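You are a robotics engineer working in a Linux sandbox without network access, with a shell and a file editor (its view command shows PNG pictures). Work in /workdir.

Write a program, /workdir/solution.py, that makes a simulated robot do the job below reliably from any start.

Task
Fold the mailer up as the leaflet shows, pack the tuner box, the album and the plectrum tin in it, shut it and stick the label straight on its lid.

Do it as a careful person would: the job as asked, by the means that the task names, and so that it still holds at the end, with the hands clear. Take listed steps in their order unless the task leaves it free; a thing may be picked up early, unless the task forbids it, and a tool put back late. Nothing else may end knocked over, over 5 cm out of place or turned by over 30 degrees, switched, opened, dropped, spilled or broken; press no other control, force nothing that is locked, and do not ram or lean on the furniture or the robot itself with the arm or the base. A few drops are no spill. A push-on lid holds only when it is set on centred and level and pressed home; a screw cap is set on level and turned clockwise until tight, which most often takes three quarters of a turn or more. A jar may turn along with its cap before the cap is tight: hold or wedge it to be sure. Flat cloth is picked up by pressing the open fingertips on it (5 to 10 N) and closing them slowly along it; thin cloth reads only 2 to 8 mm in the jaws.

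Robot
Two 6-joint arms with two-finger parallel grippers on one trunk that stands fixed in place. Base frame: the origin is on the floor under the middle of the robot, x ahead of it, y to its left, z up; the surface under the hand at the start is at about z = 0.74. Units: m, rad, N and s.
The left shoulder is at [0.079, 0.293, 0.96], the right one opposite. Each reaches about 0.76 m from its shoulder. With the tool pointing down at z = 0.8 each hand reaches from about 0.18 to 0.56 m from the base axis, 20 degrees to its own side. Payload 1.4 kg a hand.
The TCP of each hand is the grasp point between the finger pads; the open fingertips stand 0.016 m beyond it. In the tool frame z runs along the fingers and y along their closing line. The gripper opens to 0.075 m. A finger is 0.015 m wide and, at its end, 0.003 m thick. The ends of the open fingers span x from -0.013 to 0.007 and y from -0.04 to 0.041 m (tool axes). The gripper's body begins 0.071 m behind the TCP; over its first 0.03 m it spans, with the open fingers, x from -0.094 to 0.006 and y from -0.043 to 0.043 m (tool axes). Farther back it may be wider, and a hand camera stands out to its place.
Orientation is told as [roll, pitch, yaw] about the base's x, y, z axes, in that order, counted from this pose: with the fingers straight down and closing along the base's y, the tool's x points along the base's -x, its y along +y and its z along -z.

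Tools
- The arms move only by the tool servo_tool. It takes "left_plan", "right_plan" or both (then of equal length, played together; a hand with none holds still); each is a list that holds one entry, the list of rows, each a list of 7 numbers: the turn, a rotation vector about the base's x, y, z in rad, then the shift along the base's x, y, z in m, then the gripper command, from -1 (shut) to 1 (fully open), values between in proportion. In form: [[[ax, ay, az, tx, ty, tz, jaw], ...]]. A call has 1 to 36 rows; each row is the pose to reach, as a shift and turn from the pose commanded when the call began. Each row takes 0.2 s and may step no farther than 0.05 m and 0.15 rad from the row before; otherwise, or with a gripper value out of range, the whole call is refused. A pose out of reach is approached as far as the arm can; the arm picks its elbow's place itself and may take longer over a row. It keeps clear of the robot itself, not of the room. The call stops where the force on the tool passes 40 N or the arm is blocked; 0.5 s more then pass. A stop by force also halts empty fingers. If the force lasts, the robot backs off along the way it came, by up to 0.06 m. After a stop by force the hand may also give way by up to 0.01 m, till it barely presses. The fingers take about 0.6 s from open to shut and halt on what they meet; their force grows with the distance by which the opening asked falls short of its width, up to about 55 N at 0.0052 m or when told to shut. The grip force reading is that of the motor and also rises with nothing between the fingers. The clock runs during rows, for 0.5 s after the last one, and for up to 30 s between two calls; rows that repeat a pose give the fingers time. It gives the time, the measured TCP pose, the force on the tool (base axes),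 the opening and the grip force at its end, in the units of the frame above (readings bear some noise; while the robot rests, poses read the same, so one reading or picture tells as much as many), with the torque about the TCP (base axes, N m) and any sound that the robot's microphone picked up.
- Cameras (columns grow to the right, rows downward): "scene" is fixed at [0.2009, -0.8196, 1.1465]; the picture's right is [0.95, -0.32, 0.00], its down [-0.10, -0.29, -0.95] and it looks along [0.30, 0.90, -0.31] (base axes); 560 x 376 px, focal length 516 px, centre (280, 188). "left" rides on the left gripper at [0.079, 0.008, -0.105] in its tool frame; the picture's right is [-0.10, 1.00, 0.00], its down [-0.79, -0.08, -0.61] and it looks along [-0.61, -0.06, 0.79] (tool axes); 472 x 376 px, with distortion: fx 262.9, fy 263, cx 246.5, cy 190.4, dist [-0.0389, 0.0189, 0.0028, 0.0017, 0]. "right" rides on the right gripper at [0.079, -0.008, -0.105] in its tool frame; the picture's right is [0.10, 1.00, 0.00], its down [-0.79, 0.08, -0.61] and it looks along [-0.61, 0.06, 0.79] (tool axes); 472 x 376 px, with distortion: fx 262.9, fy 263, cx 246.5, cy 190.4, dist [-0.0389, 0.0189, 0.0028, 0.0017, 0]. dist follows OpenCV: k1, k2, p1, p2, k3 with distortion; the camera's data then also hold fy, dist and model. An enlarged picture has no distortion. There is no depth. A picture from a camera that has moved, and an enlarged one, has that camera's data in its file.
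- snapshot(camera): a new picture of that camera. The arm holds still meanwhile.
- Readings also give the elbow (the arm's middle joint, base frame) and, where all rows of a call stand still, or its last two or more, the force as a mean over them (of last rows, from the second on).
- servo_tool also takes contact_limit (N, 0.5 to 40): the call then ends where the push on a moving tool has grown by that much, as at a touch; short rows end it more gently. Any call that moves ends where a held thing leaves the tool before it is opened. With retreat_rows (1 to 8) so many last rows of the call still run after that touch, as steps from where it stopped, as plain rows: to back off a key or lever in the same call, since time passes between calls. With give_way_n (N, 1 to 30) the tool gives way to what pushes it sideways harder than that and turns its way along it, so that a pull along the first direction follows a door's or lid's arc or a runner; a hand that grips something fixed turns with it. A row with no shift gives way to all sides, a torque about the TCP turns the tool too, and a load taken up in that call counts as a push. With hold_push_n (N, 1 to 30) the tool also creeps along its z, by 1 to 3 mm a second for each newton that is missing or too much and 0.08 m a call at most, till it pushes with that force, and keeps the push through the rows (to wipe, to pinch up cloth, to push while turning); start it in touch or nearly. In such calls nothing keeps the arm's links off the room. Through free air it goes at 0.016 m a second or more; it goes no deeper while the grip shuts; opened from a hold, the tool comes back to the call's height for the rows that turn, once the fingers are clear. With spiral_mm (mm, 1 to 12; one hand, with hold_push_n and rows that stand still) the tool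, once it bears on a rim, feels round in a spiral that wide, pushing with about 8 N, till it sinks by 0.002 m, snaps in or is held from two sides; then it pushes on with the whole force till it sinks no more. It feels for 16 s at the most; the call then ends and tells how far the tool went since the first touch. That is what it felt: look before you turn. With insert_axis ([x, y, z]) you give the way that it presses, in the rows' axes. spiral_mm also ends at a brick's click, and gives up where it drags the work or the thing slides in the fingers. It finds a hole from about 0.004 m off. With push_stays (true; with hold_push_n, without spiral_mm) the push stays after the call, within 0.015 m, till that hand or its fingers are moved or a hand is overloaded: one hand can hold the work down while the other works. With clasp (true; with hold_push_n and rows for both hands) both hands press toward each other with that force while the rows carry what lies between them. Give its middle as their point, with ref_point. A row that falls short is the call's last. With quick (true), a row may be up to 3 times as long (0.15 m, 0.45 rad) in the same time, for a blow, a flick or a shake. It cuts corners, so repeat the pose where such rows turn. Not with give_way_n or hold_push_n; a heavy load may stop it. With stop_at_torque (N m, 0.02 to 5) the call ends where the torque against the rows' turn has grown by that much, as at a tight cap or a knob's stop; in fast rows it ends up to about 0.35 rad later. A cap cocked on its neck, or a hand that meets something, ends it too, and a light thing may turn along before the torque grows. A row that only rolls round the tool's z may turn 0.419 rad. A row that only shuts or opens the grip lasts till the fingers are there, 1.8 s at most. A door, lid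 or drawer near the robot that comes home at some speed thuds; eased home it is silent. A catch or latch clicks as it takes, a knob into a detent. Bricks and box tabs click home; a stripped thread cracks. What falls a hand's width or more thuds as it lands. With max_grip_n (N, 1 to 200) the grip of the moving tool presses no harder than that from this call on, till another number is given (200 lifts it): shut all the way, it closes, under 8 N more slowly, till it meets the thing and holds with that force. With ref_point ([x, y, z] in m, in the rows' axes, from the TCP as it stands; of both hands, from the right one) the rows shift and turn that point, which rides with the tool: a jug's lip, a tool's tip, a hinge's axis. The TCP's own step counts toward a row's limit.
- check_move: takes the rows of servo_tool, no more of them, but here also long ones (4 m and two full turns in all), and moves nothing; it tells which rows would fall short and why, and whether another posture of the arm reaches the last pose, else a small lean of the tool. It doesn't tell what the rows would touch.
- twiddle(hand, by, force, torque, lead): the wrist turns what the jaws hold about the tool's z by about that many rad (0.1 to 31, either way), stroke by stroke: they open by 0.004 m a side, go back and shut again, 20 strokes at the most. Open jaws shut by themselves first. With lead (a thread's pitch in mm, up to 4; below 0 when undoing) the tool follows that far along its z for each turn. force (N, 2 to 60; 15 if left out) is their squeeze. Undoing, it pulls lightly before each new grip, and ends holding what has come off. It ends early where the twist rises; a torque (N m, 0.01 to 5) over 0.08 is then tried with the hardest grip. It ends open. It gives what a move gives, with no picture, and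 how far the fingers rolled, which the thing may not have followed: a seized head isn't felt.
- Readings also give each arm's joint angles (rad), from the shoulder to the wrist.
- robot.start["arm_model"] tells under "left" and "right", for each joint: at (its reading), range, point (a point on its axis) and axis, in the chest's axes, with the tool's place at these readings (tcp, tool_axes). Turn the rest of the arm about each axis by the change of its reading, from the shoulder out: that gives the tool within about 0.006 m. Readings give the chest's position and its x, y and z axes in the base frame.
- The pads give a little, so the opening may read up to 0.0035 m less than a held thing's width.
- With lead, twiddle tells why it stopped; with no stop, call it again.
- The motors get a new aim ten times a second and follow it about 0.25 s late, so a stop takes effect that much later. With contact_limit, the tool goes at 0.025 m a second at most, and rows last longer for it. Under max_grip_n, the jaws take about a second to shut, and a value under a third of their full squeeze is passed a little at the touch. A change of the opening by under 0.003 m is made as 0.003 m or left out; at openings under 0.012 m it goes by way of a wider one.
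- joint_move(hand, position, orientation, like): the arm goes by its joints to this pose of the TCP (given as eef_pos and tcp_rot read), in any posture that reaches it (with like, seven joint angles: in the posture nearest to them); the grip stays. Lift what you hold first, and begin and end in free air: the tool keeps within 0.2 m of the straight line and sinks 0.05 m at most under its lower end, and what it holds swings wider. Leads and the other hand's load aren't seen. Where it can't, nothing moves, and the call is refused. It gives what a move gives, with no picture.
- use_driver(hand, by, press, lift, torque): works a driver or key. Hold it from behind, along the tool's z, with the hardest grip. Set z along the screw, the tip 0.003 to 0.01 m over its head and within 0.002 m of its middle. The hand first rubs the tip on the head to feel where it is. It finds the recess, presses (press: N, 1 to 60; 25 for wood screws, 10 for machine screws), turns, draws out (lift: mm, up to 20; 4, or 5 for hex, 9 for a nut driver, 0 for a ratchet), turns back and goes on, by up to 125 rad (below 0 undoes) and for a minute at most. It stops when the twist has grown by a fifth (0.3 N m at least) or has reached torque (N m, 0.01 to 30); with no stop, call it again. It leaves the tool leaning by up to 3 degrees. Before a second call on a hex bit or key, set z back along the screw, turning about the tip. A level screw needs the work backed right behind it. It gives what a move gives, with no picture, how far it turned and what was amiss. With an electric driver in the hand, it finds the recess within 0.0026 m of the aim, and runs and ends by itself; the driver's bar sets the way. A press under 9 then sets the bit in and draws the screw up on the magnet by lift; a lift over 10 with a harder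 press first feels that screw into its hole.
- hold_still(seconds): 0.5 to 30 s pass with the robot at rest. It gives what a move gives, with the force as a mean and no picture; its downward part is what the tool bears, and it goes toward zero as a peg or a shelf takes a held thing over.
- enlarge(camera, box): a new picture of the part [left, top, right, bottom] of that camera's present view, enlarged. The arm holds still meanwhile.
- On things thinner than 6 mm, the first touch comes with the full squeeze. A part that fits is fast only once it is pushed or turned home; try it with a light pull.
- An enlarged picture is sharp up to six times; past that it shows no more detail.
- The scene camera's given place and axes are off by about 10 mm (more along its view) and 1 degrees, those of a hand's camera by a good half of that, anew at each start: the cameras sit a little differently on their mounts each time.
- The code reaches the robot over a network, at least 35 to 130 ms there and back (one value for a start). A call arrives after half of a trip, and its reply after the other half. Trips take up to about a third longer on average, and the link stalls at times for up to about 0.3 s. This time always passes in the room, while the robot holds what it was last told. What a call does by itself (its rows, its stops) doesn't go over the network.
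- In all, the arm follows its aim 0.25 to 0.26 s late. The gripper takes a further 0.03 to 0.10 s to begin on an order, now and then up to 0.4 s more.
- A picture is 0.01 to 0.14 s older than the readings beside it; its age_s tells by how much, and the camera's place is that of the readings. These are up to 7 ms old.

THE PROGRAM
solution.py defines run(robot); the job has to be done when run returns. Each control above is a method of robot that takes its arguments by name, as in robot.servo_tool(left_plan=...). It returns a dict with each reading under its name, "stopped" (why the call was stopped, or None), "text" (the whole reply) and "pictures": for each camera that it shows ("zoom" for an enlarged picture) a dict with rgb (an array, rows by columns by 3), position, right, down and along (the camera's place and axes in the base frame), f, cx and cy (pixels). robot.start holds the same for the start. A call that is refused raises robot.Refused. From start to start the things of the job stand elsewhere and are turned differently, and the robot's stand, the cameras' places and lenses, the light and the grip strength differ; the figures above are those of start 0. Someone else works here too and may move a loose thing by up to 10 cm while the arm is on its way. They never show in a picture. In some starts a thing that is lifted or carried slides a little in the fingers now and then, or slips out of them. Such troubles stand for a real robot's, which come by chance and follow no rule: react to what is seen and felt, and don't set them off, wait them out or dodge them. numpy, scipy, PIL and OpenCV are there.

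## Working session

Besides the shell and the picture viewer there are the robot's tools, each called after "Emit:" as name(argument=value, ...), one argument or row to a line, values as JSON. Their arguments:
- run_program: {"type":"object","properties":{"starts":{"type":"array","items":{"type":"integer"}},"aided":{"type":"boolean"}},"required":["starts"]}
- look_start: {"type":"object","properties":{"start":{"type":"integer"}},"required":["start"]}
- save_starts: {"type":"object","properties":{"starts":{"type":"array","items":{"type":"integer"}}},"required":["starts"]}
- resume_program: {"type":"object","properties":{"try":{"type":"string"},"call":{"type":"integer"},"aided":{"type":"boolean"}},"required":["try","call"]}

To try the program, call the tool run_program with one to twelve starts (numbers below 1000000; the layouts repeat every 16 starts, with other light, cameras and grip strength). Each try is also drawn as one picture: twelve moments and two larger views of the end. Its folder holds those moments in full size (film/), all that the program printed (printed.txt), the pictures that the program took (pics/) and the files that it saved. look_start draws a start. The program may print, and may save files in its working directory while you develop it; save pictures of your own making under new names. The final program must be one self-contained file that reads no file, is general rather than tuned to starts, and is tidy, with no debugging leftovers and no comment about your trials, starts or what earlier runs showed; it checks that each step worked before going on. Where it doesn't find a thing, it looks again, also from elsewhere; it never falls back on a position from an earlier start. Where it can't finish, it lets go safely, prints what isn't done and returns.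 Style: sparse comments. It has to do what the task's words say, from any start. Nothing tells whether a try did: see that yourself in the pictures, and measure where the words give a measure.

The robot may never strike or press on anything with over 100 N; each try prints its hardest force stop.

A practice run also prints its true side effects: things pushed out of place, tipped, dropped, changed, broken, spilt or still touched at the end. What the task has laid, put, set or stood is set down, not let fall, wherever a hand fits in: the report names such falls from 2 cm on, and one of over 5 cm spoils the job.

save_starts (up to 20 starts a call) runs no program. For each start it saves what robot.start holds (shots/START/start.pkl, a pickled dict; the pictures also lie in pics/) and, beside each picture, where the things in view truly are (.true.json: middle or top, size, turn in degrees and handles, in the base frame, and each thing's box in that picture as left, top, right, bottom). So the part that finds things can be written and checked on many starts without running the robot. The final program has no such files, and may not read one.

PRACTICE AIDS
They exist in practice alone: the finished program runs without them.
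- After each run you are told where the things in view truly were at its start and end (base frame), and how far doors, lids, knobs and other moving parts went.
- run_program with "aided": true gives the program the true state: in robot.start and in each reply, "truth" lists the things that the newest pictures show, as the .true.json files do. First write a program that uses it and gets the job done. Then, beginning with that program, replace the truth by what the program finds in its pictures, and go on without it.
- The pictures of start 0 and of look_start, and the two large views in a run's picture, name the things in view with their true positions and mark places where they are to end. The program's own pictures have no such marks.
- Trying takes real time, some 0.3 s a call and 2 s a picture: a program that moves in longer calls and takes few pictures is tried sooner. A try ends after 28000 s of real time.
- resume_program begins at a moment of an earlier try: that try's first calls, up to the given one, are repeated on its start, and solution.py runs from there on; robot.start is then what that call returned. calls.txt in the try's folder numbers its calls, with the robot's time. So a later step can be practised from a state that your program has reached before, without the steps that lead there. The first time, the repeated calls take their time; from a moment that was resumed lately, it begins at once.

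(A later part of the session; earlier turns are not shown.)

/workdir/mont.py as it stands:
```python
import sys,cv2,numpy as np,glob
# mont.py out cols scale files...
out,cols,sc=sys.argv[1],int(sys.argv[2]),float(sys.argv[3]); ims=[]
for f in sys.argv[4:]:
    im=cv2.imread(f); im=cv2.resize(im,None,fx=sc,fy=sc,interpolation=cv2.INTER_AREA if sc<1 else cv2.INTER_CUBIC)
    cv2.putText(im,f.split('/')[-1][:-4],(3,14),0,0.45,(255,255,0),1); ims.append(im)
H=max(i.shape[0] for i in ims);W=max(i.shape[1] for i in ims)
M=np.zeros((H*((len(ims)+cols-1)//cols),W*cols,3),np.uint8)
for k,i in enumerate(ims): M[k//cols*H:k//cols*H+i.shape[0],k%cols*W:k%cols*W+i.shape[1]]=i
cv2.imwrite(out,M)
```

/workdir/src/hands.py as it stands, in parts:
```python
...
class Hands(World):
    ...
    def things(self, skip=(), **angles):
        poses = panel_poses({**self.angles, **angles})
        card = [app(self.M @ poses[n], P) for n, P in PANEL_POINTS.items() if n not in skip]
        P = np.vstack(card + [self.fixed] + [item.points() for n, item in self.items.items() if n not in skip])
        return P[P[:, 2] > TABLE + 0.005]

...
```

Emit:
run_program(
  starts=[1,5,11,13],
  aided=true,
)

```text
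start 1: the program ran to its end; ended at 305 s after 163 calls; force stops 0; side effects: none; picture: runs/076_start1/film.png
truly, at the start (base frame, m): mailer middle [0.339, -0.125, 0.741], turned -73.0 degrees; tuner box middle [0.286, 0.179, 0.749], turned -4.0 degrees; mailer inside top [0.343, -0.124, 0.743], turned -73.0 degrees; album middle [0.552, 0.269, 0.748], turned 117.0 degrees; plectrum tin middle [0.441, 0.218, 0.748], turned -142.0 degrees; label middle [0.551, -0.38, 0.815], turned -62.0 degrees; mailer right outer wall middle [0.379, -0.259, 0.741], turned to 0.0 degrees (shut 90.0, open 0.0); mailer front wall middle [0.246, -0.153, 0.741], turned to 0.0 degrees (shut 90.0, open 0.0); mailer right front ear middle [0.285, -0.282, 0.741], turned to -0.0 degrees (shut 90.0, open 0.0); mailer right wall top middle [0.389, -0.293, 0.741], turned to 0.0 degrees (shut 90.0, open 0.0); mailer left inner wall middle [0.28, 0.076, 0.741], turned to 0.0 degrees (shut 90.0, open 0.0); mailer back wall middle [0.433, -0.097, 0.741], turned to -0.0 degrees (shut 90.0, open 0.0); mailer right back ear middle [0.47, -0.227, 0.741], turned to 0.0 degrees (shut 90.0, open 0.0); mailer right inner wall middle [0.399, -0.325, 0.741], turned to 0.0 degrees (shut 90.0, open 0.0); mailer left back ear middle [0.394, 0.032, 0.741], turned to 0.0 degrees (shut 90.0, open 0.0); mailer left wall top middle [0.29, 0.043, 0.741], turned to 0.0 degrees (shut 90.0, open 0.0)
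truly, at the end (base frame, m): mailer middle [0.365, -0.007, 0.742], turned -93.0 degrees; tuner box middle [0.382, 0.466, 0.749], turned 28.0 degrees; mailer inside top [0.369, -0.007, 0.743], turned -93.0 degrees; album middle [0.552, 0.269, 0.748], turned 117.0 degrees; plectrum tin middle [0.441, 0.383, 0.748], turned -169.0 degrees; label middle [0.551, -0.38, 0.815], turned -62.0 degrees; mailer left inner wall middle [0.375, 0.202, 0.742], turned to -0.0 degrees (shut 90.0, open 0.0); mailer left front ear middle [0.275, 0.132, 0.742], turned to 0.0 degrees (shut 90.0, open 0.0); mailer right inner wall middle [0.356, -0.216, 0.742], turned to -0.0 degrees (shut 90.0, open 0.0); mailer left wall top middle [0.373, 0.168, 0.742], turned to 0.6 degrees (shut 90.0, open 0.0); mailer right wall top middle [0.357, -0.182, 0.742], turned to 1.0 degrees (shut 90.0, open 0.0); mailer right front ear middle [0.262, -0.137, 0.742], turned to 0.1 degrees (shut 90.0, open 0.0); mailer left outer wall middle [0.372, 0.133, 0.742], turned to 0.0 degrees (shut 90.0, open 0.0); mailer right outer wall middle [0.359, -0.147, 0.742], turned to -0.0 degrees (shut 90.0, open 0.0); mailer left back ear middle [0.468, 0.123, 0.742], turned to 0.0 degrees (shut 90.0, open 0.0); mailer right back ear middle [0.456, -0.146, 0.742], turned to 0.1 degrees (shut 90.0, open 0.0)
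truly, parts that move: mailer right outer wall turns from 90 (shut) to 0 (open) degrees: 0 at the start, -0.1 to 0 on the way, -0 at the end; mailer front wall turns from 90 (shut) to 0 (open) degrees: 0 at the start, 0 to 0.1 on the way, 0 at the end; mailer right front ear turns from 90 (shut) to 0 (open) degrees: -0 at the start, -0 to 0.1 on the way, 0.1 at the end; mailer right wall top turns from 90 (shut) to 0 (open) degrees: 0 at the start, 0 to 1.1 on the way, 1 at the end; mailer left inner wall turns from 90 (shut) to 0 (open) degrees: 0 at the start, 0 to 0 on the way, -0 at the end; mailer back wall turns from 90 (shut) to 0 (open) degrees: -0 at the start, -0 to -0 on the way, -0 at the end; mailer right back ear turns from 90 (shut) to 0 (open) degrees: 0 at the start, 0 to 0.1 on the way, 0.1 at the end; mailer right inner wall turns from 90 (shut) to 0 (open) degrees: 0 at the start, 0 to 0 on the way, -0 at the end

start 5: the program ran to its end; ended at 286 s after 156 calls; force stops 0; side effects: none; picture: runs/076_start5/film.png
truly, at the start (base frame, m): mailer middle [0.324, -0.086, 0.741], turned -91.0 degrees; tuner box middle [0.447, 0.259, 0.749], turned -147.0 degrees; mailer inside top [0.328, -0.086, 0.743], turned -91.0 degrees; album middle [0.515, 0.158, 0.748], turned -170.0 degrees; plectrum tin middle [0.26, 0.208, 0.748], turned -129.0 degrees; label middle [0.468, -0.363, 0.815], turned -78.0 degrees; mailer left front ear middle [0.229, 0.05, 0.741], turned to -0.0 degrees (shut 90.0, open 0.0); mailer left wall top middle [0.326, 0.088, 0.741], turned to 0.0 degrees (shut 90.0, open 0.0); mailer left outer wall middle [0.325, 0.054, 0.741], turned to 0.0 degrees (shut 90.0, open 0.0); mailer left inner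 wall middle [0.326, 0.123, 0.741], turned to 0.0 degrees (shut 90.0, open 0.0); mailer right outer wall middle [0.322, -0.226, 0.741], turned to 0.0 degrees (shut 90.0, open 0.0); mailer front wall middle [0.226, -0.085, 0.741], turned to 0.0 degrees (shut 90.0, open 0.0); mailer right front ear middle [0.225, -0.22, 0.741], turned to -0.0 degrees (shut 90.0, open 0.0); mailer right wall top middle [0.321, -0.261, 0.741], turned to 0.0 degrees (shut 90.0, open 0.0); mailer back wall middle [0.422, -0.088, 0.741], turned to -0.0 degrees (shut 90.0, open 0.0); mailer right back ear middle [0.419, -0.222, 0.741], turned to 0.0 degrees (shut 90.0, open 0.0)
truly, at the end (base frame, m): mailer middle [0.347, 0.009, 0.741], turned -89.0 degrees; tuner box middle [0.446, 0.405, 0.749], turned -166.0 degrees; mailer inside top [0.351, 0.009, 0.743], turned -89.0 degrees; album middle [0.501, 0.314, 0.748], turned -179.0 degrees; plectrum tin middle [0.414, 0.46, 0.748], turned 30.0 degrees; label middle [0.468, -0.363, 0.815], turned -78.0 degrees; mailer right inner wall middle [0.351, -0.2, 0.742], turned to -0.0 degrees (shut 90.0, open 0.0); mailer right wall top middle [0.35, -0.166, 0.742], turned to 1.0 degrees (shut 90.0, open 0.0); mailer left inner wall middle [0.343, 0.218, 0.742], turned to -0.0 degrees (shut 90.0, open 0.0); mailer right front ear middle [0.253, -0.127, 0.742], turned to 0.1 degrees (shut 90.0, open 0.0); mailer left wall top middle [0.344, 0.184, 0.742], turned to 0.4 degrees (shut 90.0, open 0.0); mailer right outer wall middle [0.35, -0.131, 0.741], turned to -0.0 degrees (shut 90.0, open 0.0); mailer left front ear middle [0.248, 0.142, 0.742], turned to 0.0 degrees (shut 90.0, open 0.0); mailer left outer wall middle [0.344, 0.149, 0.742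], turned to 0.0 degrees (shut 90.0, open 0.0); label feeder middle [0.493, -0.358, 0.777], turned -78.0 degrees; mailer right back ear middle [0.446, -0.124, 0.742], turned to 0.2 degrees (shut 90.0, open 0.0)
truly, parts that move: mailer left front ear turns from 90 (shut) to 0 (open) degrees: -0 at the start, -0 to -0 on the way, 0 at the end; mailer left wall top turns from 90 (shut) to 0 (open) degrees: 0 at the start, 0 to 0.4 on the way, 0.4 at the end; mailer left outer wall turns from 90 (shut) to 0 (open) degrees: 0 at the start, 0 to 0 on the way, 0 at the end; mailer left inner wall turns from 90 (shut) to 0 (open) degrees: 0 at the start, 0 to 0 on the way, -0 at the end; mailer right outer wall turns from 90 (shut) to 0 (open) degrees: 0 at the start, 0 to 0 on the way, -0 at the end; mailer front wall turns from 90 (shut) to 0 (open) degrees: 0 at the start, 0 to 0.1 on the way, 0.1 at the end; mailer right front ear turns from 90 (shut) to 0 (open) degrees: -0 at the start, -0 to 0.1 on the way, 0.1 at the end; mailer right wall top turns from 90 (shut) to 0 (open) degrees: 0 at the start, 0 to 1.1 on the way, 1 at the end

start 11: the program ran to its end; ended at 289 s after 138 calls; force stops 0; side effects: none; picture: runs/076_start11/film.png
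truly, at the start (base frame, m): mailer middle [0.451, 0.023, 0.741], turned -124.0 degrees; tuner box middle [0.515, 0.325, 0.749], turned -86.0 degrees; mailer inside top [0.454, 0.021, 0.743], turned -124.0 degrees; album middle [0.69, 0.208, 0.748], turned -127.0 degrees; plectrum tin middle [0.363, 0.254, 0.748], turned 112.0 degrees; label middle [0.523, -0.302, 0.815], turned -99.0 degrees; mailer right wall top middle [0.352, -0.121, 0.741], turned to 0.0 degrees (shut 90.0, open 0.0); mailer right outer wall middle [0.372, -0.092, 0.741], turned to 0.0 degrees (shut 90.0, open 0.0); mailer right inner wall middle [0.333, -0.15, 0.741], turned to 0.0 degrees (shut 90.0, open 0.0); mailer right front ear middle [0.295, -0.034, 0.741], turned to -0.0 degrees (shut 90.0, open 0.0); mailer right back ear middle [0.455, -0.143, 0.741], turned to 0.0 degrees (shut 90.0, open 0.0); mailer left front ear middle [0.447, 0.189, 0.741], turned to -0.0 degrees (shut 90.0, open 0.0); mailer front wall middle [0.37, 0.078, 0.741], turned to 0.0 degrees (shut 90.0, open 0.0); mailer back wall middle [0.532, -0.032, 0.741], turned to -0.0 degrees (shut 90.0, open 0.0); mailer right lid wing middle [0.545, -0.187, 0.741], turned to 0.0 degrees (shut 90.0, open 0.0); mailer left outer wall middle [0.53, 0.139, 0.741], turned to 0.0 degrees (shut 90.0, open 0.0)
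truly, at the end (base frame, m): mailer middle [0.389, 0.011, 0.741], turned -95.0 degrees; tuner box middle [0.515, 0.325, 0.749], turned -86.0 degrees; mailer inside top [0.393, 0.011, 0.743], turned -95.0 degrees; album middle [0.69, 0.208, 0.748], turned -127.0 degrees; plectrum tin middle [0.379, 0.387, 0.748], turned -166.0 degrees; label middle [0.523, -0.302, 0.815], turned -99.0 degrees; mailer left front ear middle [0.304, 0.153, 0.742], turned to 0.0 degrees (shut 90.0, open 0.0); mailer right inner wall middle [0.373, -0.198, 0.742], turned to -0.0 degrees (shut 90.0, open 0.0); mailer right front ear middle [0.282, -0.116, 0.742], turned to 0.0 degrees (shut 90.0, open 0.0); mailer right wall top middle [0.375, -0.163, 0.742], turned to 0.3 degrees (shut 90.0, open 0.0); mailer left inner wall middle [0.406, 0.219, 0.742], turned to -0.0 degrees (shut 90.0, open 0.0); mailer left wall top middle [0.404, 0.185, 0.742], turned to 0.3 degrees (shut 90.0, open 0.0); mailer right outer wall middle [0.378, -0.129, 0.741], turned to -0.0 degrees (shut 90.0, open 0.0); mailer left outer wall middle [0.401, 0.15, 0.741], turned to 0.0 degrees (shut 90.0, open 0.0)
truly, parts that move: mailer right wall top turns from 90 (shut) to 0 (open) degrees: 0 at the start, 0 to 0.3 on the way, 0.3 at the end; mailer right outer wall turns from 90 (shut) to 0 (open) degrees: 0 at the start, 0 to 0 on the way, -0 at the end; mailer right inner wall turns from 90 (shut) to 0 (open) degrees: 0 at the start, 0 to 0 on the way, -0 at the end; mailer right front ear turns from 90 (shut) to 0 (open) degrees: -0 at the start, -0 to -0 on the way, 0 at the end; mailer right back ear turns from 90 (shut) to 0 (open) degrees: 0 at the start, 0 to 0 on the way, 0 at the end; mailer left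 front ear turns from 90 (shut) to 0 (open) degrees: -0 at the start, -0 to -0 on the way, 0 at the end; mailer front wall turns from 90 (shut) to 0 (open) degrees: 0 at the start, 0 to 0.1 on the way, 0 at the end; mailer back wall turns from 90 (shut) to 0 (open) degrees: -0 at the start, -0 to -0 on the way, -0 at the end

start 13: the program ran to its end; ended at 353 s after 188 calls; force stops 0; side effects: none; picture: runs/076_start13/film.png
truly, at the start (base frame, m): mailer middle [0.337, -0.132, 0.741], turned -63.0 degrees; tuner box middle [0.33, 0.212, 0.749], turned -102.0 degrees; mailer inside top [0.341, -0.13, 0.743], turned -63.0 degrees; album middle [0.486, 0.19, 0.748], turned 24.0 degrees; plectrum tin middle [0.23, 0.155, 0.748], turned 2.0 degrees; label middle [0.48, -0.434, 0.815], turned -84.0 degrees; mailer left back ear middle [0.361, 0.032, 0.741], turned to 0.0 degrees (shut 90.0, open 0.0); mailer left inner wall middle [0.241, 0.054, 0.741], turned to 0.0 degrees (shut 90.0, open 0.0); mailer left wall top middle [0.257, 0.024, 0.741], turned to 0.0 degrees (shut 90.0, open 0.0); mailer left outer wall middle [0.273, -0.007, 0.741], turned to 0.0 degrees (shut 90.0, open 0.0); mailer left lid wing middle [0.456, 0.065, 0.741], turned to 0.0 degrees (shut 90.0, open 0.0); mailer front wall middle [0.25, -0.177, 0.741], turned to 0.0 degrees (shut 90.0, open 0.0); mailer left front ear middle [0.19, -0.056, 0.741], turned to -0.0 degrees (shut 90.0, open 0.0); mailer back wall middle [0.425, -0.087, 0.741], turned to -0.0 degrees (shut 90.0, open 0.0); mailer right front ear middle [0.313, -0.296, 0.741], turned to -0.0 degrees (shut 90.0, open 0.0); mailer right outer wall middle [0.402, -0.256, 0.741], turned to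 0.0 degrees (shut 90.0, open 0.0)
truly, at the end (base frame, m): mailer middle [0.363, 0.006, 0.742], turned -91.0 degrees; tuner box middle [0.386, 0.391, 0.749], turned -165.0 degrees; mailer inside top [0.367, 0.006, 0.743], turned -91.0 degrees; album middle [0.502, 0.394, 0.748], turned 13.0 degrees; plectrum tin middle [0.383, 0.496, 0.748], turned 30.0 degrees; label middle [0.48, -0.434, 0.815], turned -84.0 degrees; mailer right inner wall middle [0.358, -0.203, 0.742], turned to -0.0 degrees (shut 90.0, open 0.0); mailer right wall top middle [0.359, -0.168, 0.742], turned to 0.4 degrees (shut 90.0, open 0.0); mailer left inner wall middle [0.368, 0.216, 0.742], turned to -0.0 degrees (shut 90.0, open 0.0); mailer left front ear middle [0.27, 0.144, 0.742], turned to 0.0 degrees (shut 90.0, open 0.0); mailer right front ear middle [0.263, -0.126, 0.742], turned to 0.0 degrees (shut 90.0, open 0.0); mailer left wall top middle [0.367, 0.181, 0.742], turned to 0.5 degrees (shut 90.0, open 0.0); mailer right outer wall middle [0.36, -0.133, 0.742], turned to -0.0 degrees (shut 90.0, open 0.0); mailer left outer wall middle [0.367, 0.146, 0.742], turned to -0.0 degrees (shut 90.0, open 0.0); mailer right back ear middle [0.457, -0.131, 0.742], turned to 0.0 degrees (shut 90.0, open 0.0); mailer left back ear middle [0.463, 0.139, 0.742], turned to 0.0 degrees (shut 90.0, open 0.0)
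truly, parts that move: mailer left back ear turns from 90 (shut) to 0 (open) degrees: 0 at the start, 0 to 0 on the way, 0 at the end; mailer left inner wall turns from 90 (shut) to 0 (open) degrees: 0 at the start, 0 to 0 on the way, -0 at the end; mailer left wall top turns from 90 (shut) to 0 (open) degrees: 0 at the start, 0 to 0.5 on the way, 0.5 at the end; mailer left outer wall turns from 90 (shut) to 0 (open) degrees: 0 at the start, -0.1 to 0 on the way, -0 at the end; mailer left lid wing turns from 90 (shut) to 0 (open) degrees: 0 at the start, 0 to 0 on the way, 0 at the end; mailer front wall turns from 90 (shut) to 0 (open) degrees: 0 at the start, 0 to 0.1 on the way, 0.1 at the end; mailer left front ear turns from 90 (shut) to 0 (open) degrees: -0 at the start, -0 to -0 on the way, 0 at the end; mailer back wall turns from 90 (shut) to 0 (open) degrees: -0 at the start, -0 to -0 on the way, -0 at the end
```

```bash
cd /workdir && for r in $(ls -d runs/*/ | tail -4); do echo $r; grep -v travel $r/log.txt | cut -c1-170; tail -3 $r/printed.txt; done; python3 mont.py pics/m.png 2 1.0 $(ls -d runs/*/ | tail -4 | sed 's/$/map.png/')
```

```text
runs/076_start1/
== saved survey call 30 t 48.0
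  resync left
   item tuner box 0.89 0.42
   item album 0.63 0.25
   item plectrum tin 1.11 0.34
   label 1.68 0.72
  check tuner [-1.  6.] -0 album [-2. -0.] 9 plect [-4.  6.] -1 label [-7.  6.] 0
(0.341 -0.117 19) (0.365 0.008 -4) (0.365 0.008 -4)
== saved overview call 42 t 81.3
plectrum tin [0. 0.] 0
   item plectrum tin 1.18 0.38
   seen [ 2.9 -4.1  0. ] 2
54 grip l goal [195.5 302.9   1.5] at [194.6 303.9   0.8] rot [ 0.6  0.1 -0.3] F [1.1 0.6 0.3] w 0.0444 {}
aside [0.43 0.39 0.74] [0. 0.]
62 put l goal [243.6 452.4  -0.5] at [243.6 452.4  -0.5] rot [0.4 0.5 0.3] F [-1.4  0.2  5.6] w 0.0444 {}
tuner box [5. 5.] 1
   item tuner box 0.99 0.48
   seen [ 3.8 -3.3  0. ] 0
75 grip l goal [ 39.7 308.4   0.6] at [ 37.4 310.6   1.1] rot [ 0.5  0.7 -0.5] F [ 1.1 -0.2 -0.2] w 0.0476 {}
aside [0.364 0.477 0.74 ] [0. 0.]
83 put l goal [211.3 555.6  -0.7] at [211.3 555.6  -0.7] rot [ 0.6 -0.7  0.3] F [1.  0.1 5. ] w 0.0476 {}
== saved cleared call 85 t 143.6
98 dragged l goal [124.1 231.2   3.6] at [114.4 227.4   3.2] rot [ 0.1  1.9 -1.4] F [-4.4  0.7 14.7] w 0.0 {'top_r': 1.1}
98 dragged r goal [ 19.4 -17.7   3.6] at [ 27.3 -32.4   6.5] rot [-2.2 -0.9 -1.6] F [-2.  -5.1 18. ] w 0.0 {}
  look 105 3 share 0.76 moved [ -3. -26.] 8.4 err [ 0.5 -0.4] 0.6 
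116 dragged l goal [ 36.8 157.3   3. ] at [ 27.9 153.4   1.7] rot [-0.4  1.5 -1.2] F [-4.1 -0.7 12.9] w 0.0 {}
116 dragged r goal [  -2.7 -109.8    3. ] at [   3.9 -121.6    5.8] rot [-1.7 -0.5 -1.1] F [ 1.8 -4.1 19. ] w 0.0 {}
  look 123 3 share 0.78 moved [ -1. -12.] 5.0 err [ 0.2 -1.2] 0.2 
136 dragged l goal [ 23.8 146.    3. ] at [ 12.7 141.3   1.6] rot [-0.4  2.3 -1. ] F [-3.  -1.4 11.3] w 0.0 {}
136 dragged r goal [   0.4 -123.     3. ] at [   8.6 -128.3    6. ] rot [-0.4 -1.6 -0.3] F [ 2.6 -2.4 13.6] w 0.0 {}
  look 143 3 share 0.76 moved [ 0. -8.] 3.7 err [ 0.6 -1. ] -0.1 
156 dragged l goal [ 19.1 142.2   3. ] at [ 12.8 139.9   2. ] rot [ 0.1  0.8 -0.5] F [-4.2 -1.3  8.9] w 0.0 {}
156 dragged r goal [   1.9 -127.2    3. ] at [   8.6 -133.     5.9] rot [-0.3 -0.6 -0.5] F [ 1.1 -2.5 14.6] w 0.0 {}
  look 163 3 share 0.77 moved [-0. -7.] 3.4 err [ 0.6 -0.8] 0.6 
(0.364 0.001 -1)
== saved station call 163 t 305.1
  check album [-2. -0.] 9 plect [ 3. -4.] 1 tuner [-2.  2.] 0 label [-7.  6.] 0
runs/076_start11/
== saved survey call 28 t 47.3
  resync right
   item tuner box 0.73 0.36
   item album 0.82 0.4
   item plectrum tin 1.11 0.6
   label 1.69 0.94
  check tuner [-1.  5.] 2 album [8. 5.] 1 plect [-1.  7.] 0 label [ 0. -0.] 0
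(0.457 0.022 -34) (0.393 0.008 -1) (0.365 0.008 -4)
== saved overview call 40 t 81.5
plectrum tin [0. 0.] 1
   item plectrum tin 1.11 0.37
   seen [ 3.7 -6.   0. ] 0
51 grip l goal [-203.9  142.2    3.1] at [-201.5  142.9    5.2] rot [-0.2 -0.1  0. ] F [ 1.1  1.7 -1. ] w 0.0442 {}
aside [0.388 0.39  0.74 ] [0. 0.]
60 put l goal [-261.8  266.5    5.9] at [-261.8  266.5    5.9] rot [-0.3 -0.2  0.3] F [-1.4 -2.2  9.8] w 0.0442 {}
== saved cleared call 62 t 121.8
74 dragged l goal [-109.7   72.     3.1] at [-84.8  85.7   4.4] rot [ 2.3 -5.9  0.7] F [4.6 3.8 6.3] w 0.0 {}
74 dragged r goal [  35.9 -155.3    3.1] at [  28.1 -156.8    4.7] rot [-0.9  1.8  0.6] F [-3.3 -1.4 13.3] w 0.0 {}
  look 81 3 share 0.76 moved [22.  8.] -13.6 err [-0.5  0.5] 0.1 
94 dragged l goal [-41.7 120.9   3. ] at [-24.7 125.5   4.6] rot [ 0.3 -3.9  0.6] F [4.7 2.1 5.7] w 0.0 {}
94 dragged r goal [  21.7 -141.6    3. ] at [  20.8 -138.6    4.8] rot [ 0.4 -0.2  0.5] F [-1.9  1.2 10. ] w 0.0 {}
  look 101 3 share 0.77 moved [11.  2.] -7.3 err [0.  0.4] 0.4 
114 dragged l goal [-17.6 131.6   3. ] at [ -5.4 134.2   3.1] rot [ 0.  -2.9  0.5] F [ 4.6 -0.2  6.2] w 0.0 {}
114 dragged r goal [  16.6 -136.2    3. ] at [   9.6 -137.4    4.7] rot [-0.6  1.8  0.6] F [-3.8 -0.7 16.3] w 0.0 {}
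  look 121 3 share 0.79 moved [5. 2.] -4.8 err [-0.4  0.3] -0.1 
131 dragged l goal [ -6.5 132.9   3. ] at [  2.6 134.3   3.1] rot [-0.2 -2.1  0.5] F [4.3 0.8 6.6] w 0.0 {}
131 dragged r goal [  16.  -136.2    3. ] at [   9.8 -135.7    4.8] rot [-0.3  1.2  0.7] F [-3.9 -0.7 15.3] w 0.0 {}
  look 138 3 share 0.79 moved [2. 1.] -2.9 err [ 0.2 -0.3] 0.7 
(0.395 0.009 -4)
== saved station call 138 t 288.5
  check tuner [-1.  5.] 2 album [8. 5.] 1 plect [5. 4.] 1 label [ 0. -0.] 0
runs/076_start13/
== saved survey call 30 t 50.3
   item tuner box 1.03 0.75
   item album 1.01 0.44
   item plectrum tin 0.24 0.61
   item plectrum tin 0.33 0.56
   item plectrum tin 0.29 0.62
   item plectrum tin 0.23 0.67
   item plectrum tin 1.18 0.46
   label 1.7 0.94
  check tuner [1. 2.] -1 album [1. 0.] 1 plect [3. 1.] -0 label [-1.  0.] -0
(0.330 -0.135 27) (0.358 0.008 -4) (0.358 0.008 -4)
== saved overview call 55 t 116.0
tuner box [0. 0.] 0
   item tuner box 1.01 0.65
   seen [ 0.1 -1.1  0. ] 0
67 grip l goal [147.4 313.    4.3] at [149.5 310.3   8.4] rot [ 0.1 -0.3  0.1] F [ 0.9 -1.3 -0.3] w 0.0472 {}
aside [0.385 0.39  0.74 ] [0. 0.]
76 put l goal [282.2 444.4   7.7] at [282.2 444.4   7.7] rot [ 0.   0.6 -0.2] F [-1.7 -0.6  8.8] w 0.0472 {}
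album [0. 0.] 0
   item album 1.0 0.42
   seen [-0.3 -1.8  0. ] -1
88 grip l goal [276.9 219.1   1.8] at [277.6 219.6   0.2] rot [ 0.3  0.1 -0.4] F [ 1.  -0.7  0.1] w 0.0396 {}
aside [0.499 0.39  0.74 ] [0. 0.]
97 put l goal [385.4 393.6  -0.4] at [385.4 393.6  -0.4] rot [0.1 0.2 0.5] F [ 0.1 -0.4  5.1] w 0.0396 {}
plectrum tin [15. 20.] 0
   item plectrum tin 0.42 0.09
   item plectrum tin 1.15 0.64
plectrum tin [3. 4.] 0
   item plectrum tin 1.16 0.51
   seen [3.8 0.3 0. ] 0
117 grip l goal [110.3 315.9   1.3] at [112.2 313.3   4.1] rot [-0.1 -0.1  0.2] F [ 1.  -1.1  0.1] w 0.0443 {}
aside [0.382 0.495 0.74 ] [0. 0.]
126 put l goal [327.4 539.6   3.3] at [327.4 539.6   3.3] rot [ 0.1  0.1 -0.2] F [-1.7 -0.8  5.3] w 0.0443 {}
== saved cleared call 128 t 224.6
141 dragged l goal [167.5 225.8   3.1] at [159.4 217.1   3.6] rot [-1.3  1.7 -1.5] F [-5.6  1.  16.4] w 0.0 {}
141 dragged r goal [29.4 -6.2  3.1] at [ 29.9 -15.8   4.1] rot [-1.7  0.5 -0.9] F [-3.1 -3.3 15.5] w 0.0 {}
  look 148 3 share 0.79 moved [ -4. -27.] 6.5 err [ 1.5 -1.8] -0.3 
161 dragged l goal [ 31.8 159.8   3. ] at [ 19.4 153.9   2.8] rot [-0.8  2.6 -1.3] F [-4.7 -2.7 12.5] w 0.0 {}
161 dragged r goal [   1.3 -108.5    3. ] at [   5.2 -119.7    4.1] rot [-1.8  0.1 -1.1] F [-1.4 -4.5 14.9] w 0.0 {}
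  look 168 3 share 0.78 moved [ -0. -11.] 3.4 err [ 0.8 -1.1] -0.3 
181 dragged l goal [ 19.1 145.5   3. ] at [ 11.7 139.    2.6] rot [-0.8  1.4 -1.4] F [-3.3 -2.5 11.1] w 0.0 {}
181 dragged r goal [   2.9 -124.     3. ] at [   8.9 -130.3    4.6] rot [-0.5 -0.9 -0.7] F [ 3.1 -2.8 14.2] w 0.0 {}
  look 188 3 share 0.78 moved [ 0. -6.] 2.2 err [ 1.5 -0.7] -0.6 
(0.358 0.002 -2)
== saved station call 188 t 352.1
  check tuner [4. 2.] 1 album [ 2. -0.] -1 plect [4. 2.] 1 label [-1.  0.] -0
runs/076_start5/
== saved survey call 30 t 49.4
   item tuner box 0.73 0.56
   item album 0.48 0.29
   item album 1.03 0.37
   item plectrum tin 1.17 0.64
   label 1.79 0.96
  check tuner [-1.  2.] 1 album [ 2. -3.] -1 plect [-2.  0.] -1 label [-1. -1.] -1
(0.320 -0.093 -3) (0.344 0.008 -1) (0.344 0.008 -1)
== saved overview call 44 t 86.2
tuner box [0. 0.] 0
   item tuner box 1.09 0.43
   seen [-1.  -6.6  0. ] -2
56 grip l goal [114.8 342.8  -1.1] at [111.3 343.7  -3. ] rot [ 0.2  1.  -0.1] F [ 1.3 -0.7 -0.6] w 0.0475 {}
aside [0.448 0.39  0.74 ] [0. 0.]
64 put l goal [107.8 488.   -2.7] at [107.8 488.   -2.7] rot [-0.  -0.3  0.3] F [-0.   0.6  7.8] w 0.0475 {}
plectrum tin [0. 1.] 1
   item plectrum tin 1.18 0.5
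   seen [4.1 2.2 0. ] 1
79 grip l goal [-72.  296.    2.6] at [-68.6 294.5   5. ] rot [-0.3 -0.3  0.6] F [ 0.9 -0.5  0.5] w 0.0443 {}
aside [0.391 0.48  0.74 ] [0. 0.]
  !! call 89 stopped: stopped in row 4 (left hand): the held thing left the tool; the commanded pose is now the measured one
91 put l goal [ 56.8 583.5  13. ] at [ 56.8 583.5  13. ] rot [ 1.4 -2.6 -0.3] F [-2.7  0.8 11.2] w 0.0 {}
album [0. 0.] 0
   item album 1.06 0.43
   seen [-2.4 -0.7  0. ] 1
105 grip l goal [181.  244.2  -1.5] at [180.5 243.2  -2.3] rot [ 0.2  1.2 -0.4] F [ 2.8 -1.   0.1] w 0.0393 {}
aside [0.508 0.3   0.74 ] [0. 0.]
114 put l goal [163.1 400.8  -2.2] at [163.1 400.8  -2.2] rot [-0.   0.7 -0.3] F [-0.4 -0.2  7.7] w 0.0393 {}
== saved cleared call 116 t 197.5
130 dragged l goal [ 26.1 237.3   3.3] at [ 22.7 226.7   1.1] rot [-1.2  0.5 -1.2] F [ 2.1 -2.9  3. ] w 0.0 {'top_r': 1.1}
130 dragged r goal [ 33.6 -32.6   3.3] at [ 29.6 -49.3   4.9] rot [-3.6  1.1 -1.6] F [-2.4 -4.9 20.1] w 0.0 {}
  look 137 3 share 0.88 moved [  4. -16.] -0.4 err [ 0.5 -0.3] -0.8 
149 dragged l goal [  5.3 151.    3. ] at [  3.4 148.2  -0.1] rot [ 0.3  0.4 -0.7] F [ 2.3 -2.8  5.3] w 0.0 {}
149 dragged r goal [   7. -119.    3.] at [   9.  -123.2    3.7] rot [-0.4  0.1 -0.4] F [-1.4 -4.6 15. ] w 0.0 {}
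  look 156 3 share 0.87 moved [ 2. -6.] 0.2 err [0.7 0.6] -0.2 
(0.346 0.002 -1)
== saved station call 156 t 285.5
  check tuner [-7. -4.] 1 plect [-34.  30.] -0 album [ 0. -2.] 0 label [-1. -1.] -1
```

View /workdir/pics/m.png

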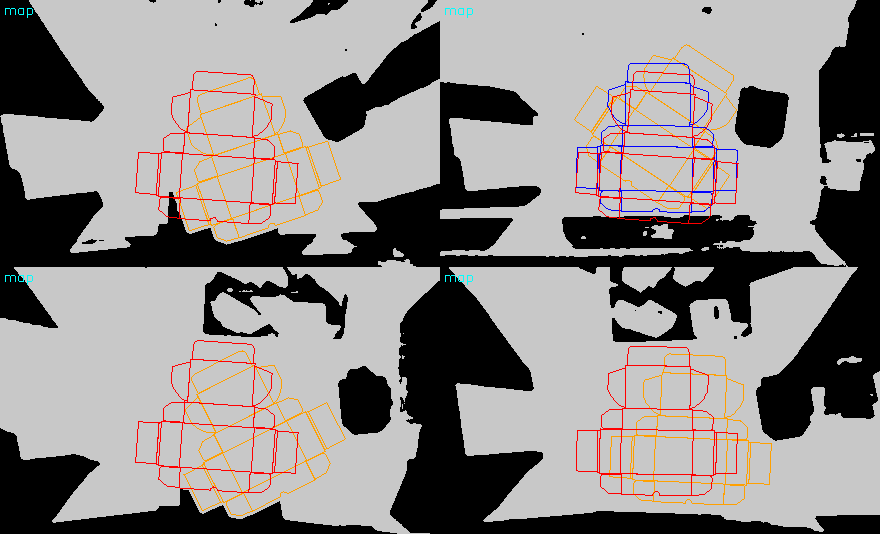

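```bash
cd /workdir
sed -n 42,252p src/folds.py; cat exp/e37.py exp/e38.py exp/e34.py; sed -n 86,92p runs/076_start5/calls.txt | cut -c1-200
```

```text
    def roll_edge(self, plan):
        """Rolls the hand about the standing finger, which lifts the edge."""
        arm, poses = plan.arm, plan.poses
        on = unit(plan.aims[0].on) * arm.width / 2
        pivot, arm.lever = app(arm.goal, on), 1.2 * on
        turns = [blend(poses[k], poses[k + 1], t)[:3, :3] for k in (1, 2) for t in (0.5, 1)]
        return [Way(pose(R, pivot - R @ on)) for R in turns]

    def leave_edge(self, arm):
        self.move({arm: Way(opening=0.075, push=NO_PUSH)}, max_grip_n=200)
        arm.lever = np.zeros(3)
        arm.rest()
        self.move({arm: Way(shift(arm.goal, 0.03 * Z))})

    def hook(self, panel, edge, out, s, opening, keys, lean=(0.1, 0), other=NOTHING):
        """Aims for a finger that takes a raised flap by its edge and swings it up; shut fingers use their outside.

        A key is (hinge angles, how far the tip is past the edge, force along the flap, force across it, undercut)."""
        o, lean, aims = self.way(*out), self.way(*lean, -1), []
        for angles, depth, along, across, undercut in keys:
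            T = self.frame(panel, **angles)
            by_tip = (o * np.cos(undercut * D) - Z * np.sin(undercut * D)) @ T[:3, :3] @ [*out, 0] < 0
            at, up = app(T, [*(np.array(edge) - depth * by_tip * np.array(out)), 0]), depth * (not by_tip)
            on = [0, s * (opening / 2 if opening else -0.003 - 0.19 * up), -up]
            tilt = (undercut + (0 if opening else 11)) * D
            leans = [(Y * s, o * np.cos(tilt) - Z * np.sin(tilt), ramp(T[2, 2], [0.3, 0.9], [8, 20])), (Z, lean, 4)]
            if not aims:
                aims = [Aim(at + 0.009 * o + up * Z, on, leans, opening, things=self.things(), other=other, touch=not up) for up in (0.035, 0)]
            aims.append(Aim(at, on, leans, opening, T[:3, :3] @ [*(-along * np.array(out)), across], self.things([panel], **angles), other))
        return aims

    def pinch(self, panel, place, along, s, angles, opening=0.0, back=0.0, push=NO_PUSH, on=0, skip=(), firm=25, other=NOTHING, dip=0.0):
        """The aim for fingers astride a flap, pointing along it or dipping under it."""
        T = self.frame(panel, **angles)
        z = T[:3, :3] @ unit([*along, 0])
        z, normal = z * np.cos(dip) - T[:3, 2] * np.sin(dip), T[:3, 2] * np.cos(dip) + z * np.sin(dip)
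        at = app(T, [*place, MID * (1 - abs(on)) - 0.02 * np.sin(dip)]) - back * z
        return Aim(at, [0, -on * s * opening / 2, 0], [(Y * s, normal, 25), (Z, z, firm)], opening, push, self.things([panel, *skip], **angles), other)

    def front_plan(self, arm, now, other=NOTHING):
        """Hooks the front wall up, takes it between the fingers and bends it over."""
        choices, v = [], 0.05 * arm.side
        for s in (-1, 1):
            keys = [(radians(front=a), ramp(a, [now, 32], [0.0625 * np.sin(now * D) + 0.001, 0.011]), ramp(a, [25, 60], [6.5, 1]), ramp(a, [now, 20], [0.5, 4.5]), 16)
                    for a in (now, now + 5, now / 2 + 18, 36, 48, 60, 74)]
            aims = self.hook("front", (-0.129, v), (-1, 0), s, 0.04, keys, other=other)
            grasp = ("front", (-0.1, v), (1, -0.62 * arm.side), -s)
            aims.append(self.pinch(*grasp, radians(front=78), 0.04, push=self.way(1, 0, 0.15) * 4, on=1))
            aims.append(self.pinch(*grasp, radians(front=78)))
            aims += [self.pinch(*grasp, radians(front=a), push=-8 * Z) for a in (92, 110, 125, 139, 152)]
            choices.append(aims)
        return self.plan(arm, choices, 5)

    def front_ear_plan(self, arm, first=NOTHING, last=NOTHING):
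        k, ear = arm.side, "fear_" + NAME[arm.side]
        grasp = (ear, (-0.099, k * 0.146), (1, 0), -k)
        now, front = self.angles[ear] / D, min(self.angles["front"] / D, 88)
        aims = [self.pinch(*grasp, {}, 0.035, back) for back in (0.05, 0.0)]
        aims += [self.pinch(*grasp, radians(**{ear: a}, front=front), other=first) for a in (now, 20, 45, 70, 92, 112, 132, 152)]
        aims.append(self.pinch(*grasp, radians(**{ear: 92}, front=front), 0.02, 0.05))
        return self.plan(arm, [aims], 1)

    def slip_under(self, under, length):
        """The aims that bring a fingertip down on the table and along it to where `under` has it."""
        under.at[2] = TABLE
        back = -length * unit(under.leans[1][1] * [1, 1, 0])
        return [Aim(under.at + back + up * Z, under.on, under.leans, under.opening, things=self.things(), touch=not up) for up in (0.035, 0)] + [under]

    def side_grip(self, panel, k, s, angles, place, slant, opening, force=(0, 0), dip=0, on=0):
        """The aim for fingers astride a flap of the back wall or lid; force is (along the back wall, across it)."""
        push = self.frame("back", **angles)[:3, :3] @ [-force[0], 0, force[1]]
        along = (np.sin(slant * D), -k * np.cos(slant * D))
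        return self.pinch(panel, (place[0], k * place[1]), along, s, angles, opening, push=push, on=on, firm=6 if opening else 20, dip=dip * D)

    def back_plan(self, arm):
        """Slides a finger under a lid wing, swings lid and back wall up, takes the wing and bends them over."""
        k, wing, choices = arm.side, "wing_" + NAME[arm.side], []
        for s in (-1, 1):
            def aim(a, place, slant, dip=0, opening=0.024, force=(0, 2.5), bent=8, on=1):
                return self.side_grip(wing, k, s, radians(back=a, lid=min(a, 2), **{wing: bent}), place, slant, opening, force, dip, on)
            aims = self.slip_under(aim(0, (0.187, 0.107), 30, 36, 0.05, (0, 0), 0), 0.06)
            aims += [aim(*key) for key in ((14, (0.187, 0.106), 30, 28, 0.045), (23, (0.185, 0.105), 28, 18, 0.035), (35, (0.182, 0.105), 20, 10, 0.03),
                                           (48, (0.18, 0.106), 5, 3), (65, (0.178, 0.109), -18), (85, (0.176, 0.113), -32), (105, (0.176, 0.116), -32))]
            aims += [aim(105, (0.176, 0.118), -32, 0, 0.0, (4, 2.2), bent, 0) for bent in (5, -24)]
            aims += [aim(a, (0.176, 0.118), -32, 0, 0.0, (ramp(a, [105, 145], [7, 5]), ramp(a, [120, 150], [2.2, 8])), 0, 0) for a in (105, 120, 132, 142, 151)]
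            aims.append(aim(90, (0.176, 0.118), -32, 0, 0.0, (0, 0), 0, 0))
            choices.append(aims)
        return self.plan(arm, choices, 4)

    def back_ear_plan(self, arm, other=NOTHING):
        """Pushes a back ear round with the shut fingertips."""
        k, ear = arm.side, "bear_" + NAME[arm.side]
        now, aims = self.angles[ear] / D, []
        for a, away, up in ((now, 0.016, 0.03), (now, 0.016, 0), (now, 0, 0), *[(a, 0, 0) for a in range(19, 160, 14) if a > now + 8]):
            angles = radians(**{ear: a})
            T = self.frame(ear, **angles)
            n, out = T[:3, 2], k * T[:3, 1]
            lean = self.way(ramp(a, [15, 120], [0, 0.55]), -k * ramp(a, [40, 140], [0.85, 0.3]), -1)
            camera = self.way(-1, -k * ramp(a, [15, 110], [0, 1.2]))
            aims.append(Aim(app(T, [0.1, k * 0.146, -0.005 - away]) + up * unit(Z + out), leans=[(Z, lean, 6), (X, unit(camera - lean * (camera @ lean)), 3)],
                            push=n * 1.2 * (not away), things=self.things(**angles), other=other, touch=not away, room=0.008 if away else 0.025))
        return self.plan(arm, [aims], 3)

    def upright_plan(self, arm):
        """Takes a lid wing and brings the back wall upright."""
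        k, wing, choices = arm.side, "wing_" + NAME[arm.side], []
        now = self.angles["back"] / D
        for s, slant in ((-1, -30), (1, -30), (-1, -55), (1, -55)):
            def aim(a, opening, back=0.0, force=0):
                place = 0.195 - back * np.sin(slant * D), 0.124 + back * np.cos(slant * D)
                return self.side_grip(wing, k, s, radians(back=a), place, slant, opening, (force, 0))
            choices.append([aim(now, 0.045, 0.06), aim(now, 0.045), aim(now, 0), aim((now + 94) / 2, 0, force=4), aim(94, 0, force=5), aim(88, 0.06), aim(88, 0.06, 0.06)])
        return self.plan(arm, choices, 4)

    def steady_plan(self, arm, other=NOTHING):
        """Takes the front wall, stands it upright and holds the mailer down by it."""
        choices = []
        for s in (-1, 1):
            for v, slant in ((0.04, 0.6), (0.055, 0.3)):
                def aim(angles, opening=0.0, back=0.0, **more):
                    return self.pinch("front", (-0.101, v * arm.side), (1, -slant * arm.side), s, angles, opening, back, firm=12, other=other, **more)
                choices.append([aim({}, 0.04, 0.06), aim({}, 0.04), aim({}), aim(radians(front=90), push=-STEADY * Z)])
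        return self.plan(arm, choices, 4)

    def side_plan(self, arm):
        """Pushes a side wall up from below, rolls its inner half over and squeezes it home between the fingers."""
        k, n, choices = arm.side, NAME[arm.side], []
        outer, top, inner = "outer_" + n, "top_" + n, "inner_" + n
        o, lean = self.way(0, k), self.way(0.2, 0, -1)

        def shape(a, b):
            bent = ramp(b, [0, 26, 113, 135, 180], [0, 13, 100, 92, 90])
            return radians(**{outer: a, top: bent, inner: b - bent})
        for s in (-1, 1):
            def aim(at, tilt, things, opening=0.0, push=NO_PUSH, face=0.003, up=0.0, touch=True):
                leans = [(Y * s, o * np.cos(tilt * D) - Z * np.sin(tilt * D), 20), (Z, lean, 3)]
                return Aim(at, [0, -s * (opening / 2 + face + 0.19 * up), -up], leans, opening, push, things, touch=touch)

            def rest(a, b):
                return self.things([outer, top, inner, "fear_" + n, "bear_" + n], **shape(a, b))
            aims = [aim(self.spot(-0.03, k * 0.262, 0.045), 42, self.things(), touch=False)]
            aims += [aim(self.spot(-0.03, k * v, 0.008), 42, rest(0, 0)) for v in (0.254, 0.225)]
            for a, tilt, up, opening in ((12, 42, 0.018, 0), (26, 42, 0.018, 0), (42, 40, 0.018, 0), (58, 34, 0, 0), (74, 28, 0, 0.012), (89, 24, 0, 0.026)):
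                T = self.frame(inner, **shape(a, 12))
                at = app(T, [ramp(a, [20, 90], [-0.03, -0.01]), k * (0.241 if up else 0.223), 0])
                aims.append(aim(at, tilt, rest(a, 12), opening, 1.6 * T[:3, 2] - ramp(a, [12, 58], [2, 0]) * k * T[:3, 1], up=up))
            for b, r, tilt, spare, force in ((26, 41, 24, 0.016, 3), (38, 36, 25, 0.016, 3), (50, 31, 27, 0.016, 4), (63, 27, 30, 0.012, 5), (76, 24, 28, 0.006, 6),
                                             (90, 23, 23, 0.003, 7), (103, 23, 19, 0.002, 7), (115, 23, 16, 0.002, 7), (119, 33, 14, 0.001, 6), (124, 44, 11, 0, 4),
                                             (137, 44, 7, -0.001, 3), (150, 45, 3, 0, 2), (160, 45, 0, 0, 0), (180, 44, 0, -0.01, 0), (180, 50, 0, -0.01, 18)):
                at = app(self.frame(inner, **shape(90, b)), [-0.008, k * (0.178 + r / 1000), 0])
                opening = max(((self.spot(0, k * 0.1095) - at) @ o + spare) / np.cos(tilt * D), 0)
                push = -force * unit(Z + ramp(b, [26, 90], [1.2, 0]) * o)
                aims.append(aim(at, tilt, rest(90, b), opening, push, ramp(b, [76, 105, 160, 180], [0.003, 0, 0, 0.005])))
            choices.append(aims)
        return self.plan(arm, choices, 5)

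    def tuck_plan(self, arm):
        """Takes the tuck flap from the side and rolls it over, with the lid leaning back."""
        k = arm.side
        grasp = ("tuck", (0.294, k * 0.068), (-0.24, -k * 0.97), -k)
        aims = [self.pinch(*grasp, {}, 0.04, back) for back in (0.06, 0.0)] + [self.pinch(*grasp, {})]
        aims += [self.pinch(*grasp, radians(tuck=a, lid=lid), firm=15) for a, lid in ((28, 0), (54, -3), (78, -8), (100, -13), (116, -18), (130, -24))]
        return self.plan(arm, [aims + [self.pinch(*grasp, radians(tuck=66, lid=-4), 0.024, back, firm=15) for back in (0, 0.06)]], 2)

    def wing_plan(self, arm):
        """One finger pushes a lid wing round; the other passes behind the lid, and they crimp the crease."""
        k, wing, choices = arm.side, "wing_" + NAME[arm.side], []
        T = self.frame("lid")
        R = T[:3, :3]
        keys = [(0, 0.056, 0.19, -0.018, 0.05, 0), (0, 0.056, 0.141, -0.018, 0.05, 0)]
        for a in (0, 18, 36, 54, 72, 90, 108, 126):
            c, n = np.cos(a * D), np.sin(a * D)
            keys.append((a, 0.056, 0.1005 + 0.041 * c + 0.0015 * n, 0.041 * n - 0.0015 * c - 0.003 * (a < 90), ramp(a, [54, 72, 108, 126], [0.05, 0.062, 0.058, 0.044]), 3.5))
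        keys += [(142, 0.06, 0.058, 0.029, 0.033, 2), (148, 0.064, 0.038, 0.029, 0.031, 0), (162, 0.064, 0.038, 0.019, 0.0205, 0), (95, 0.064, 0.15, 0.05, 0.07, 0)]
        for s in (-1, 1):
            aims = []
            for a, height, v, ahead, opening, force in keys:
                leans = [(Y * s, R[:, 2], 20), (Z, R @ [-0.57, -k * 0.82, 0], 8)]
                push = force * R @ [0, -k * np.sin(min(a, 100) * D), np.cos(min(a, 100) * D)]
                things = self.things([wing] * bool(v < 0.145) + ["lid"] * (a > 100), **radians(**{wing: a}))
                aims.append(Aim(app(T, [0.1295 + height, k * v, MID + ahead]), [0, s * opening / 2, 0], leans, opening, push, things))
            choices.append(aims)
        return self.plan(arm, choices, 4)

    def close_plan(self, arm, other=NOTHING):
        """Rides the tuck crease down between the fingers, squeezes the tuck in behind the front wall and presses the lid home."""
        now, choices = self.angles["tuck"] / D, []
        for s in (-1, 1):
            aims = []
            for lid, tuck, r, reach, opening, tilt, down, back in (
                    (0, now, 20, 0, 36, 0, 0, 0), (0, now, 20, 0, 36, 0, 0, 0), (3, now + 3, 20, 0, 36, 0, 4, 0), (13, 78, 20, 0, 36, 0, 5.5, 0), (25, 79, 21, 0, 35, 0, 4, 0),
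                    (38, 81, 24, 15, 0, 0, 3, 0), (47, 90, 30, 28, 0, 0, 3, 0.5), (54, 104, 36, 42, 0, 0, 3, 2), (60, 115, 38, 48, 0, 0, 3, 3.5),
                    (69, 113, 30, 50, 0, 0, 3, 4), (76, 108, 19, 50, 0, 0, 3, 4), (78, 100, 0, 45, 70, 12, 3, 0), (85, 95, 0, 40, 70, 8, 4, 0), (92, 88, 0, 35, 70, 5, 8, 0)):
                angles = radians(lid=lid, tuck=tuck)
                front = app(self.frame("tuck", **angles), [0.259 + r / 1000, 0, 0])
                rear = app(self.frame("lid", **angles), [0.259 - reach / 1000, 0, 0])
                across = self.way(np.cos(tilt * D), 0, np.sin(tilt * D)) if opening else unit(rear - front)
                width = opening / 1000 or np.linalg.norm(rear - front)
                at = (front + across * width / 2 if r else rear - across * width / 2) + 0.03 * Z * (not aims)
                leans = [(Y * s, across, 25), (Z, unit(np.cross(self.way(0, 1), across) - 0.45 * self.way(0, arm.side)), 5)]
                push = self.way(1, 0) * back - down * Z
                aims.append(Aim(at, leans=leans, opening=width, push=push, things=self.things(["lid", "tuck"], **angles), other=other))
            choices.append(aims)
        return self.plan(arm, choices, 4)

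    def stop_plan(self, arm, other=NOTHING):
        """Stands the fingertips on the table, close behind the back wall."""
        leans = [(Z, self.way(-0.35, -0.65 * arm.side, -0.7), 3)]
        down = Aim(self.spot(0.077, 0.02 * arm.side), leans=leans, push=-10 * Z, things=self.things(), other=other, room=0.008)
        above = Aim(down.at + self.way(0.3, 0, 1) * 0.035, leans=leans, things=self.things(), touch=False, room=0.01)
        return self.plan(arm, [[above, down]], 8)
def run(robot):
    b=begin(robot); L,R=b.left,b.right
    b.station=pose(rv(Z*-6*D),[0.365,0.012,TABLE])
    b.raise_front(); save(b,'front')
    b.raise_back(); save(b,'back')
    b.fold_front_ears(); save(b,'fears')
    for a in (L,R): b.fold_back_ear(a); save(b,'bear%d'%a.side)
    b.stand_back(L); save(b,'stood')
def run(robot):
    b=begin(robot); L,R=b.left,b.right
    t=b.tuck_plan(L)
    b.steady(R,t,b.wing_plan(L))
    b.follow  
    b.move({R:Way(push=-STEADY*Z)})
    b.fold_tuck(t); save(b,'tuck')
    b.fold_wing(L)
    b.open_off(R); b.park(R); b.look(); save(b,'wingl')
    b.steady(L,b.wing_plan(R)); b.move({L:Way(push=-STEADY*Z)})
    b.fold_wing(R)
    b.open_off(L); b.park(L); b.look(); zoom(b,(0.03,0,0.12),0.5); save(b,'wings')
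def run(robot):
    b=begin(robot); L,R=b.left,b.right
    b.fold_side(L); save(b,'side1')
    b.fold_side(R); save(b,'side-1')
86 155.4 s servo_tool
87 156.2 s servo_tool
88 157.0 s servo_tool
89 159.5 s servo_tool
90 160.4 s servo_tool
91 161.2 s servo_tool
92 162.4 s servo_tool
```

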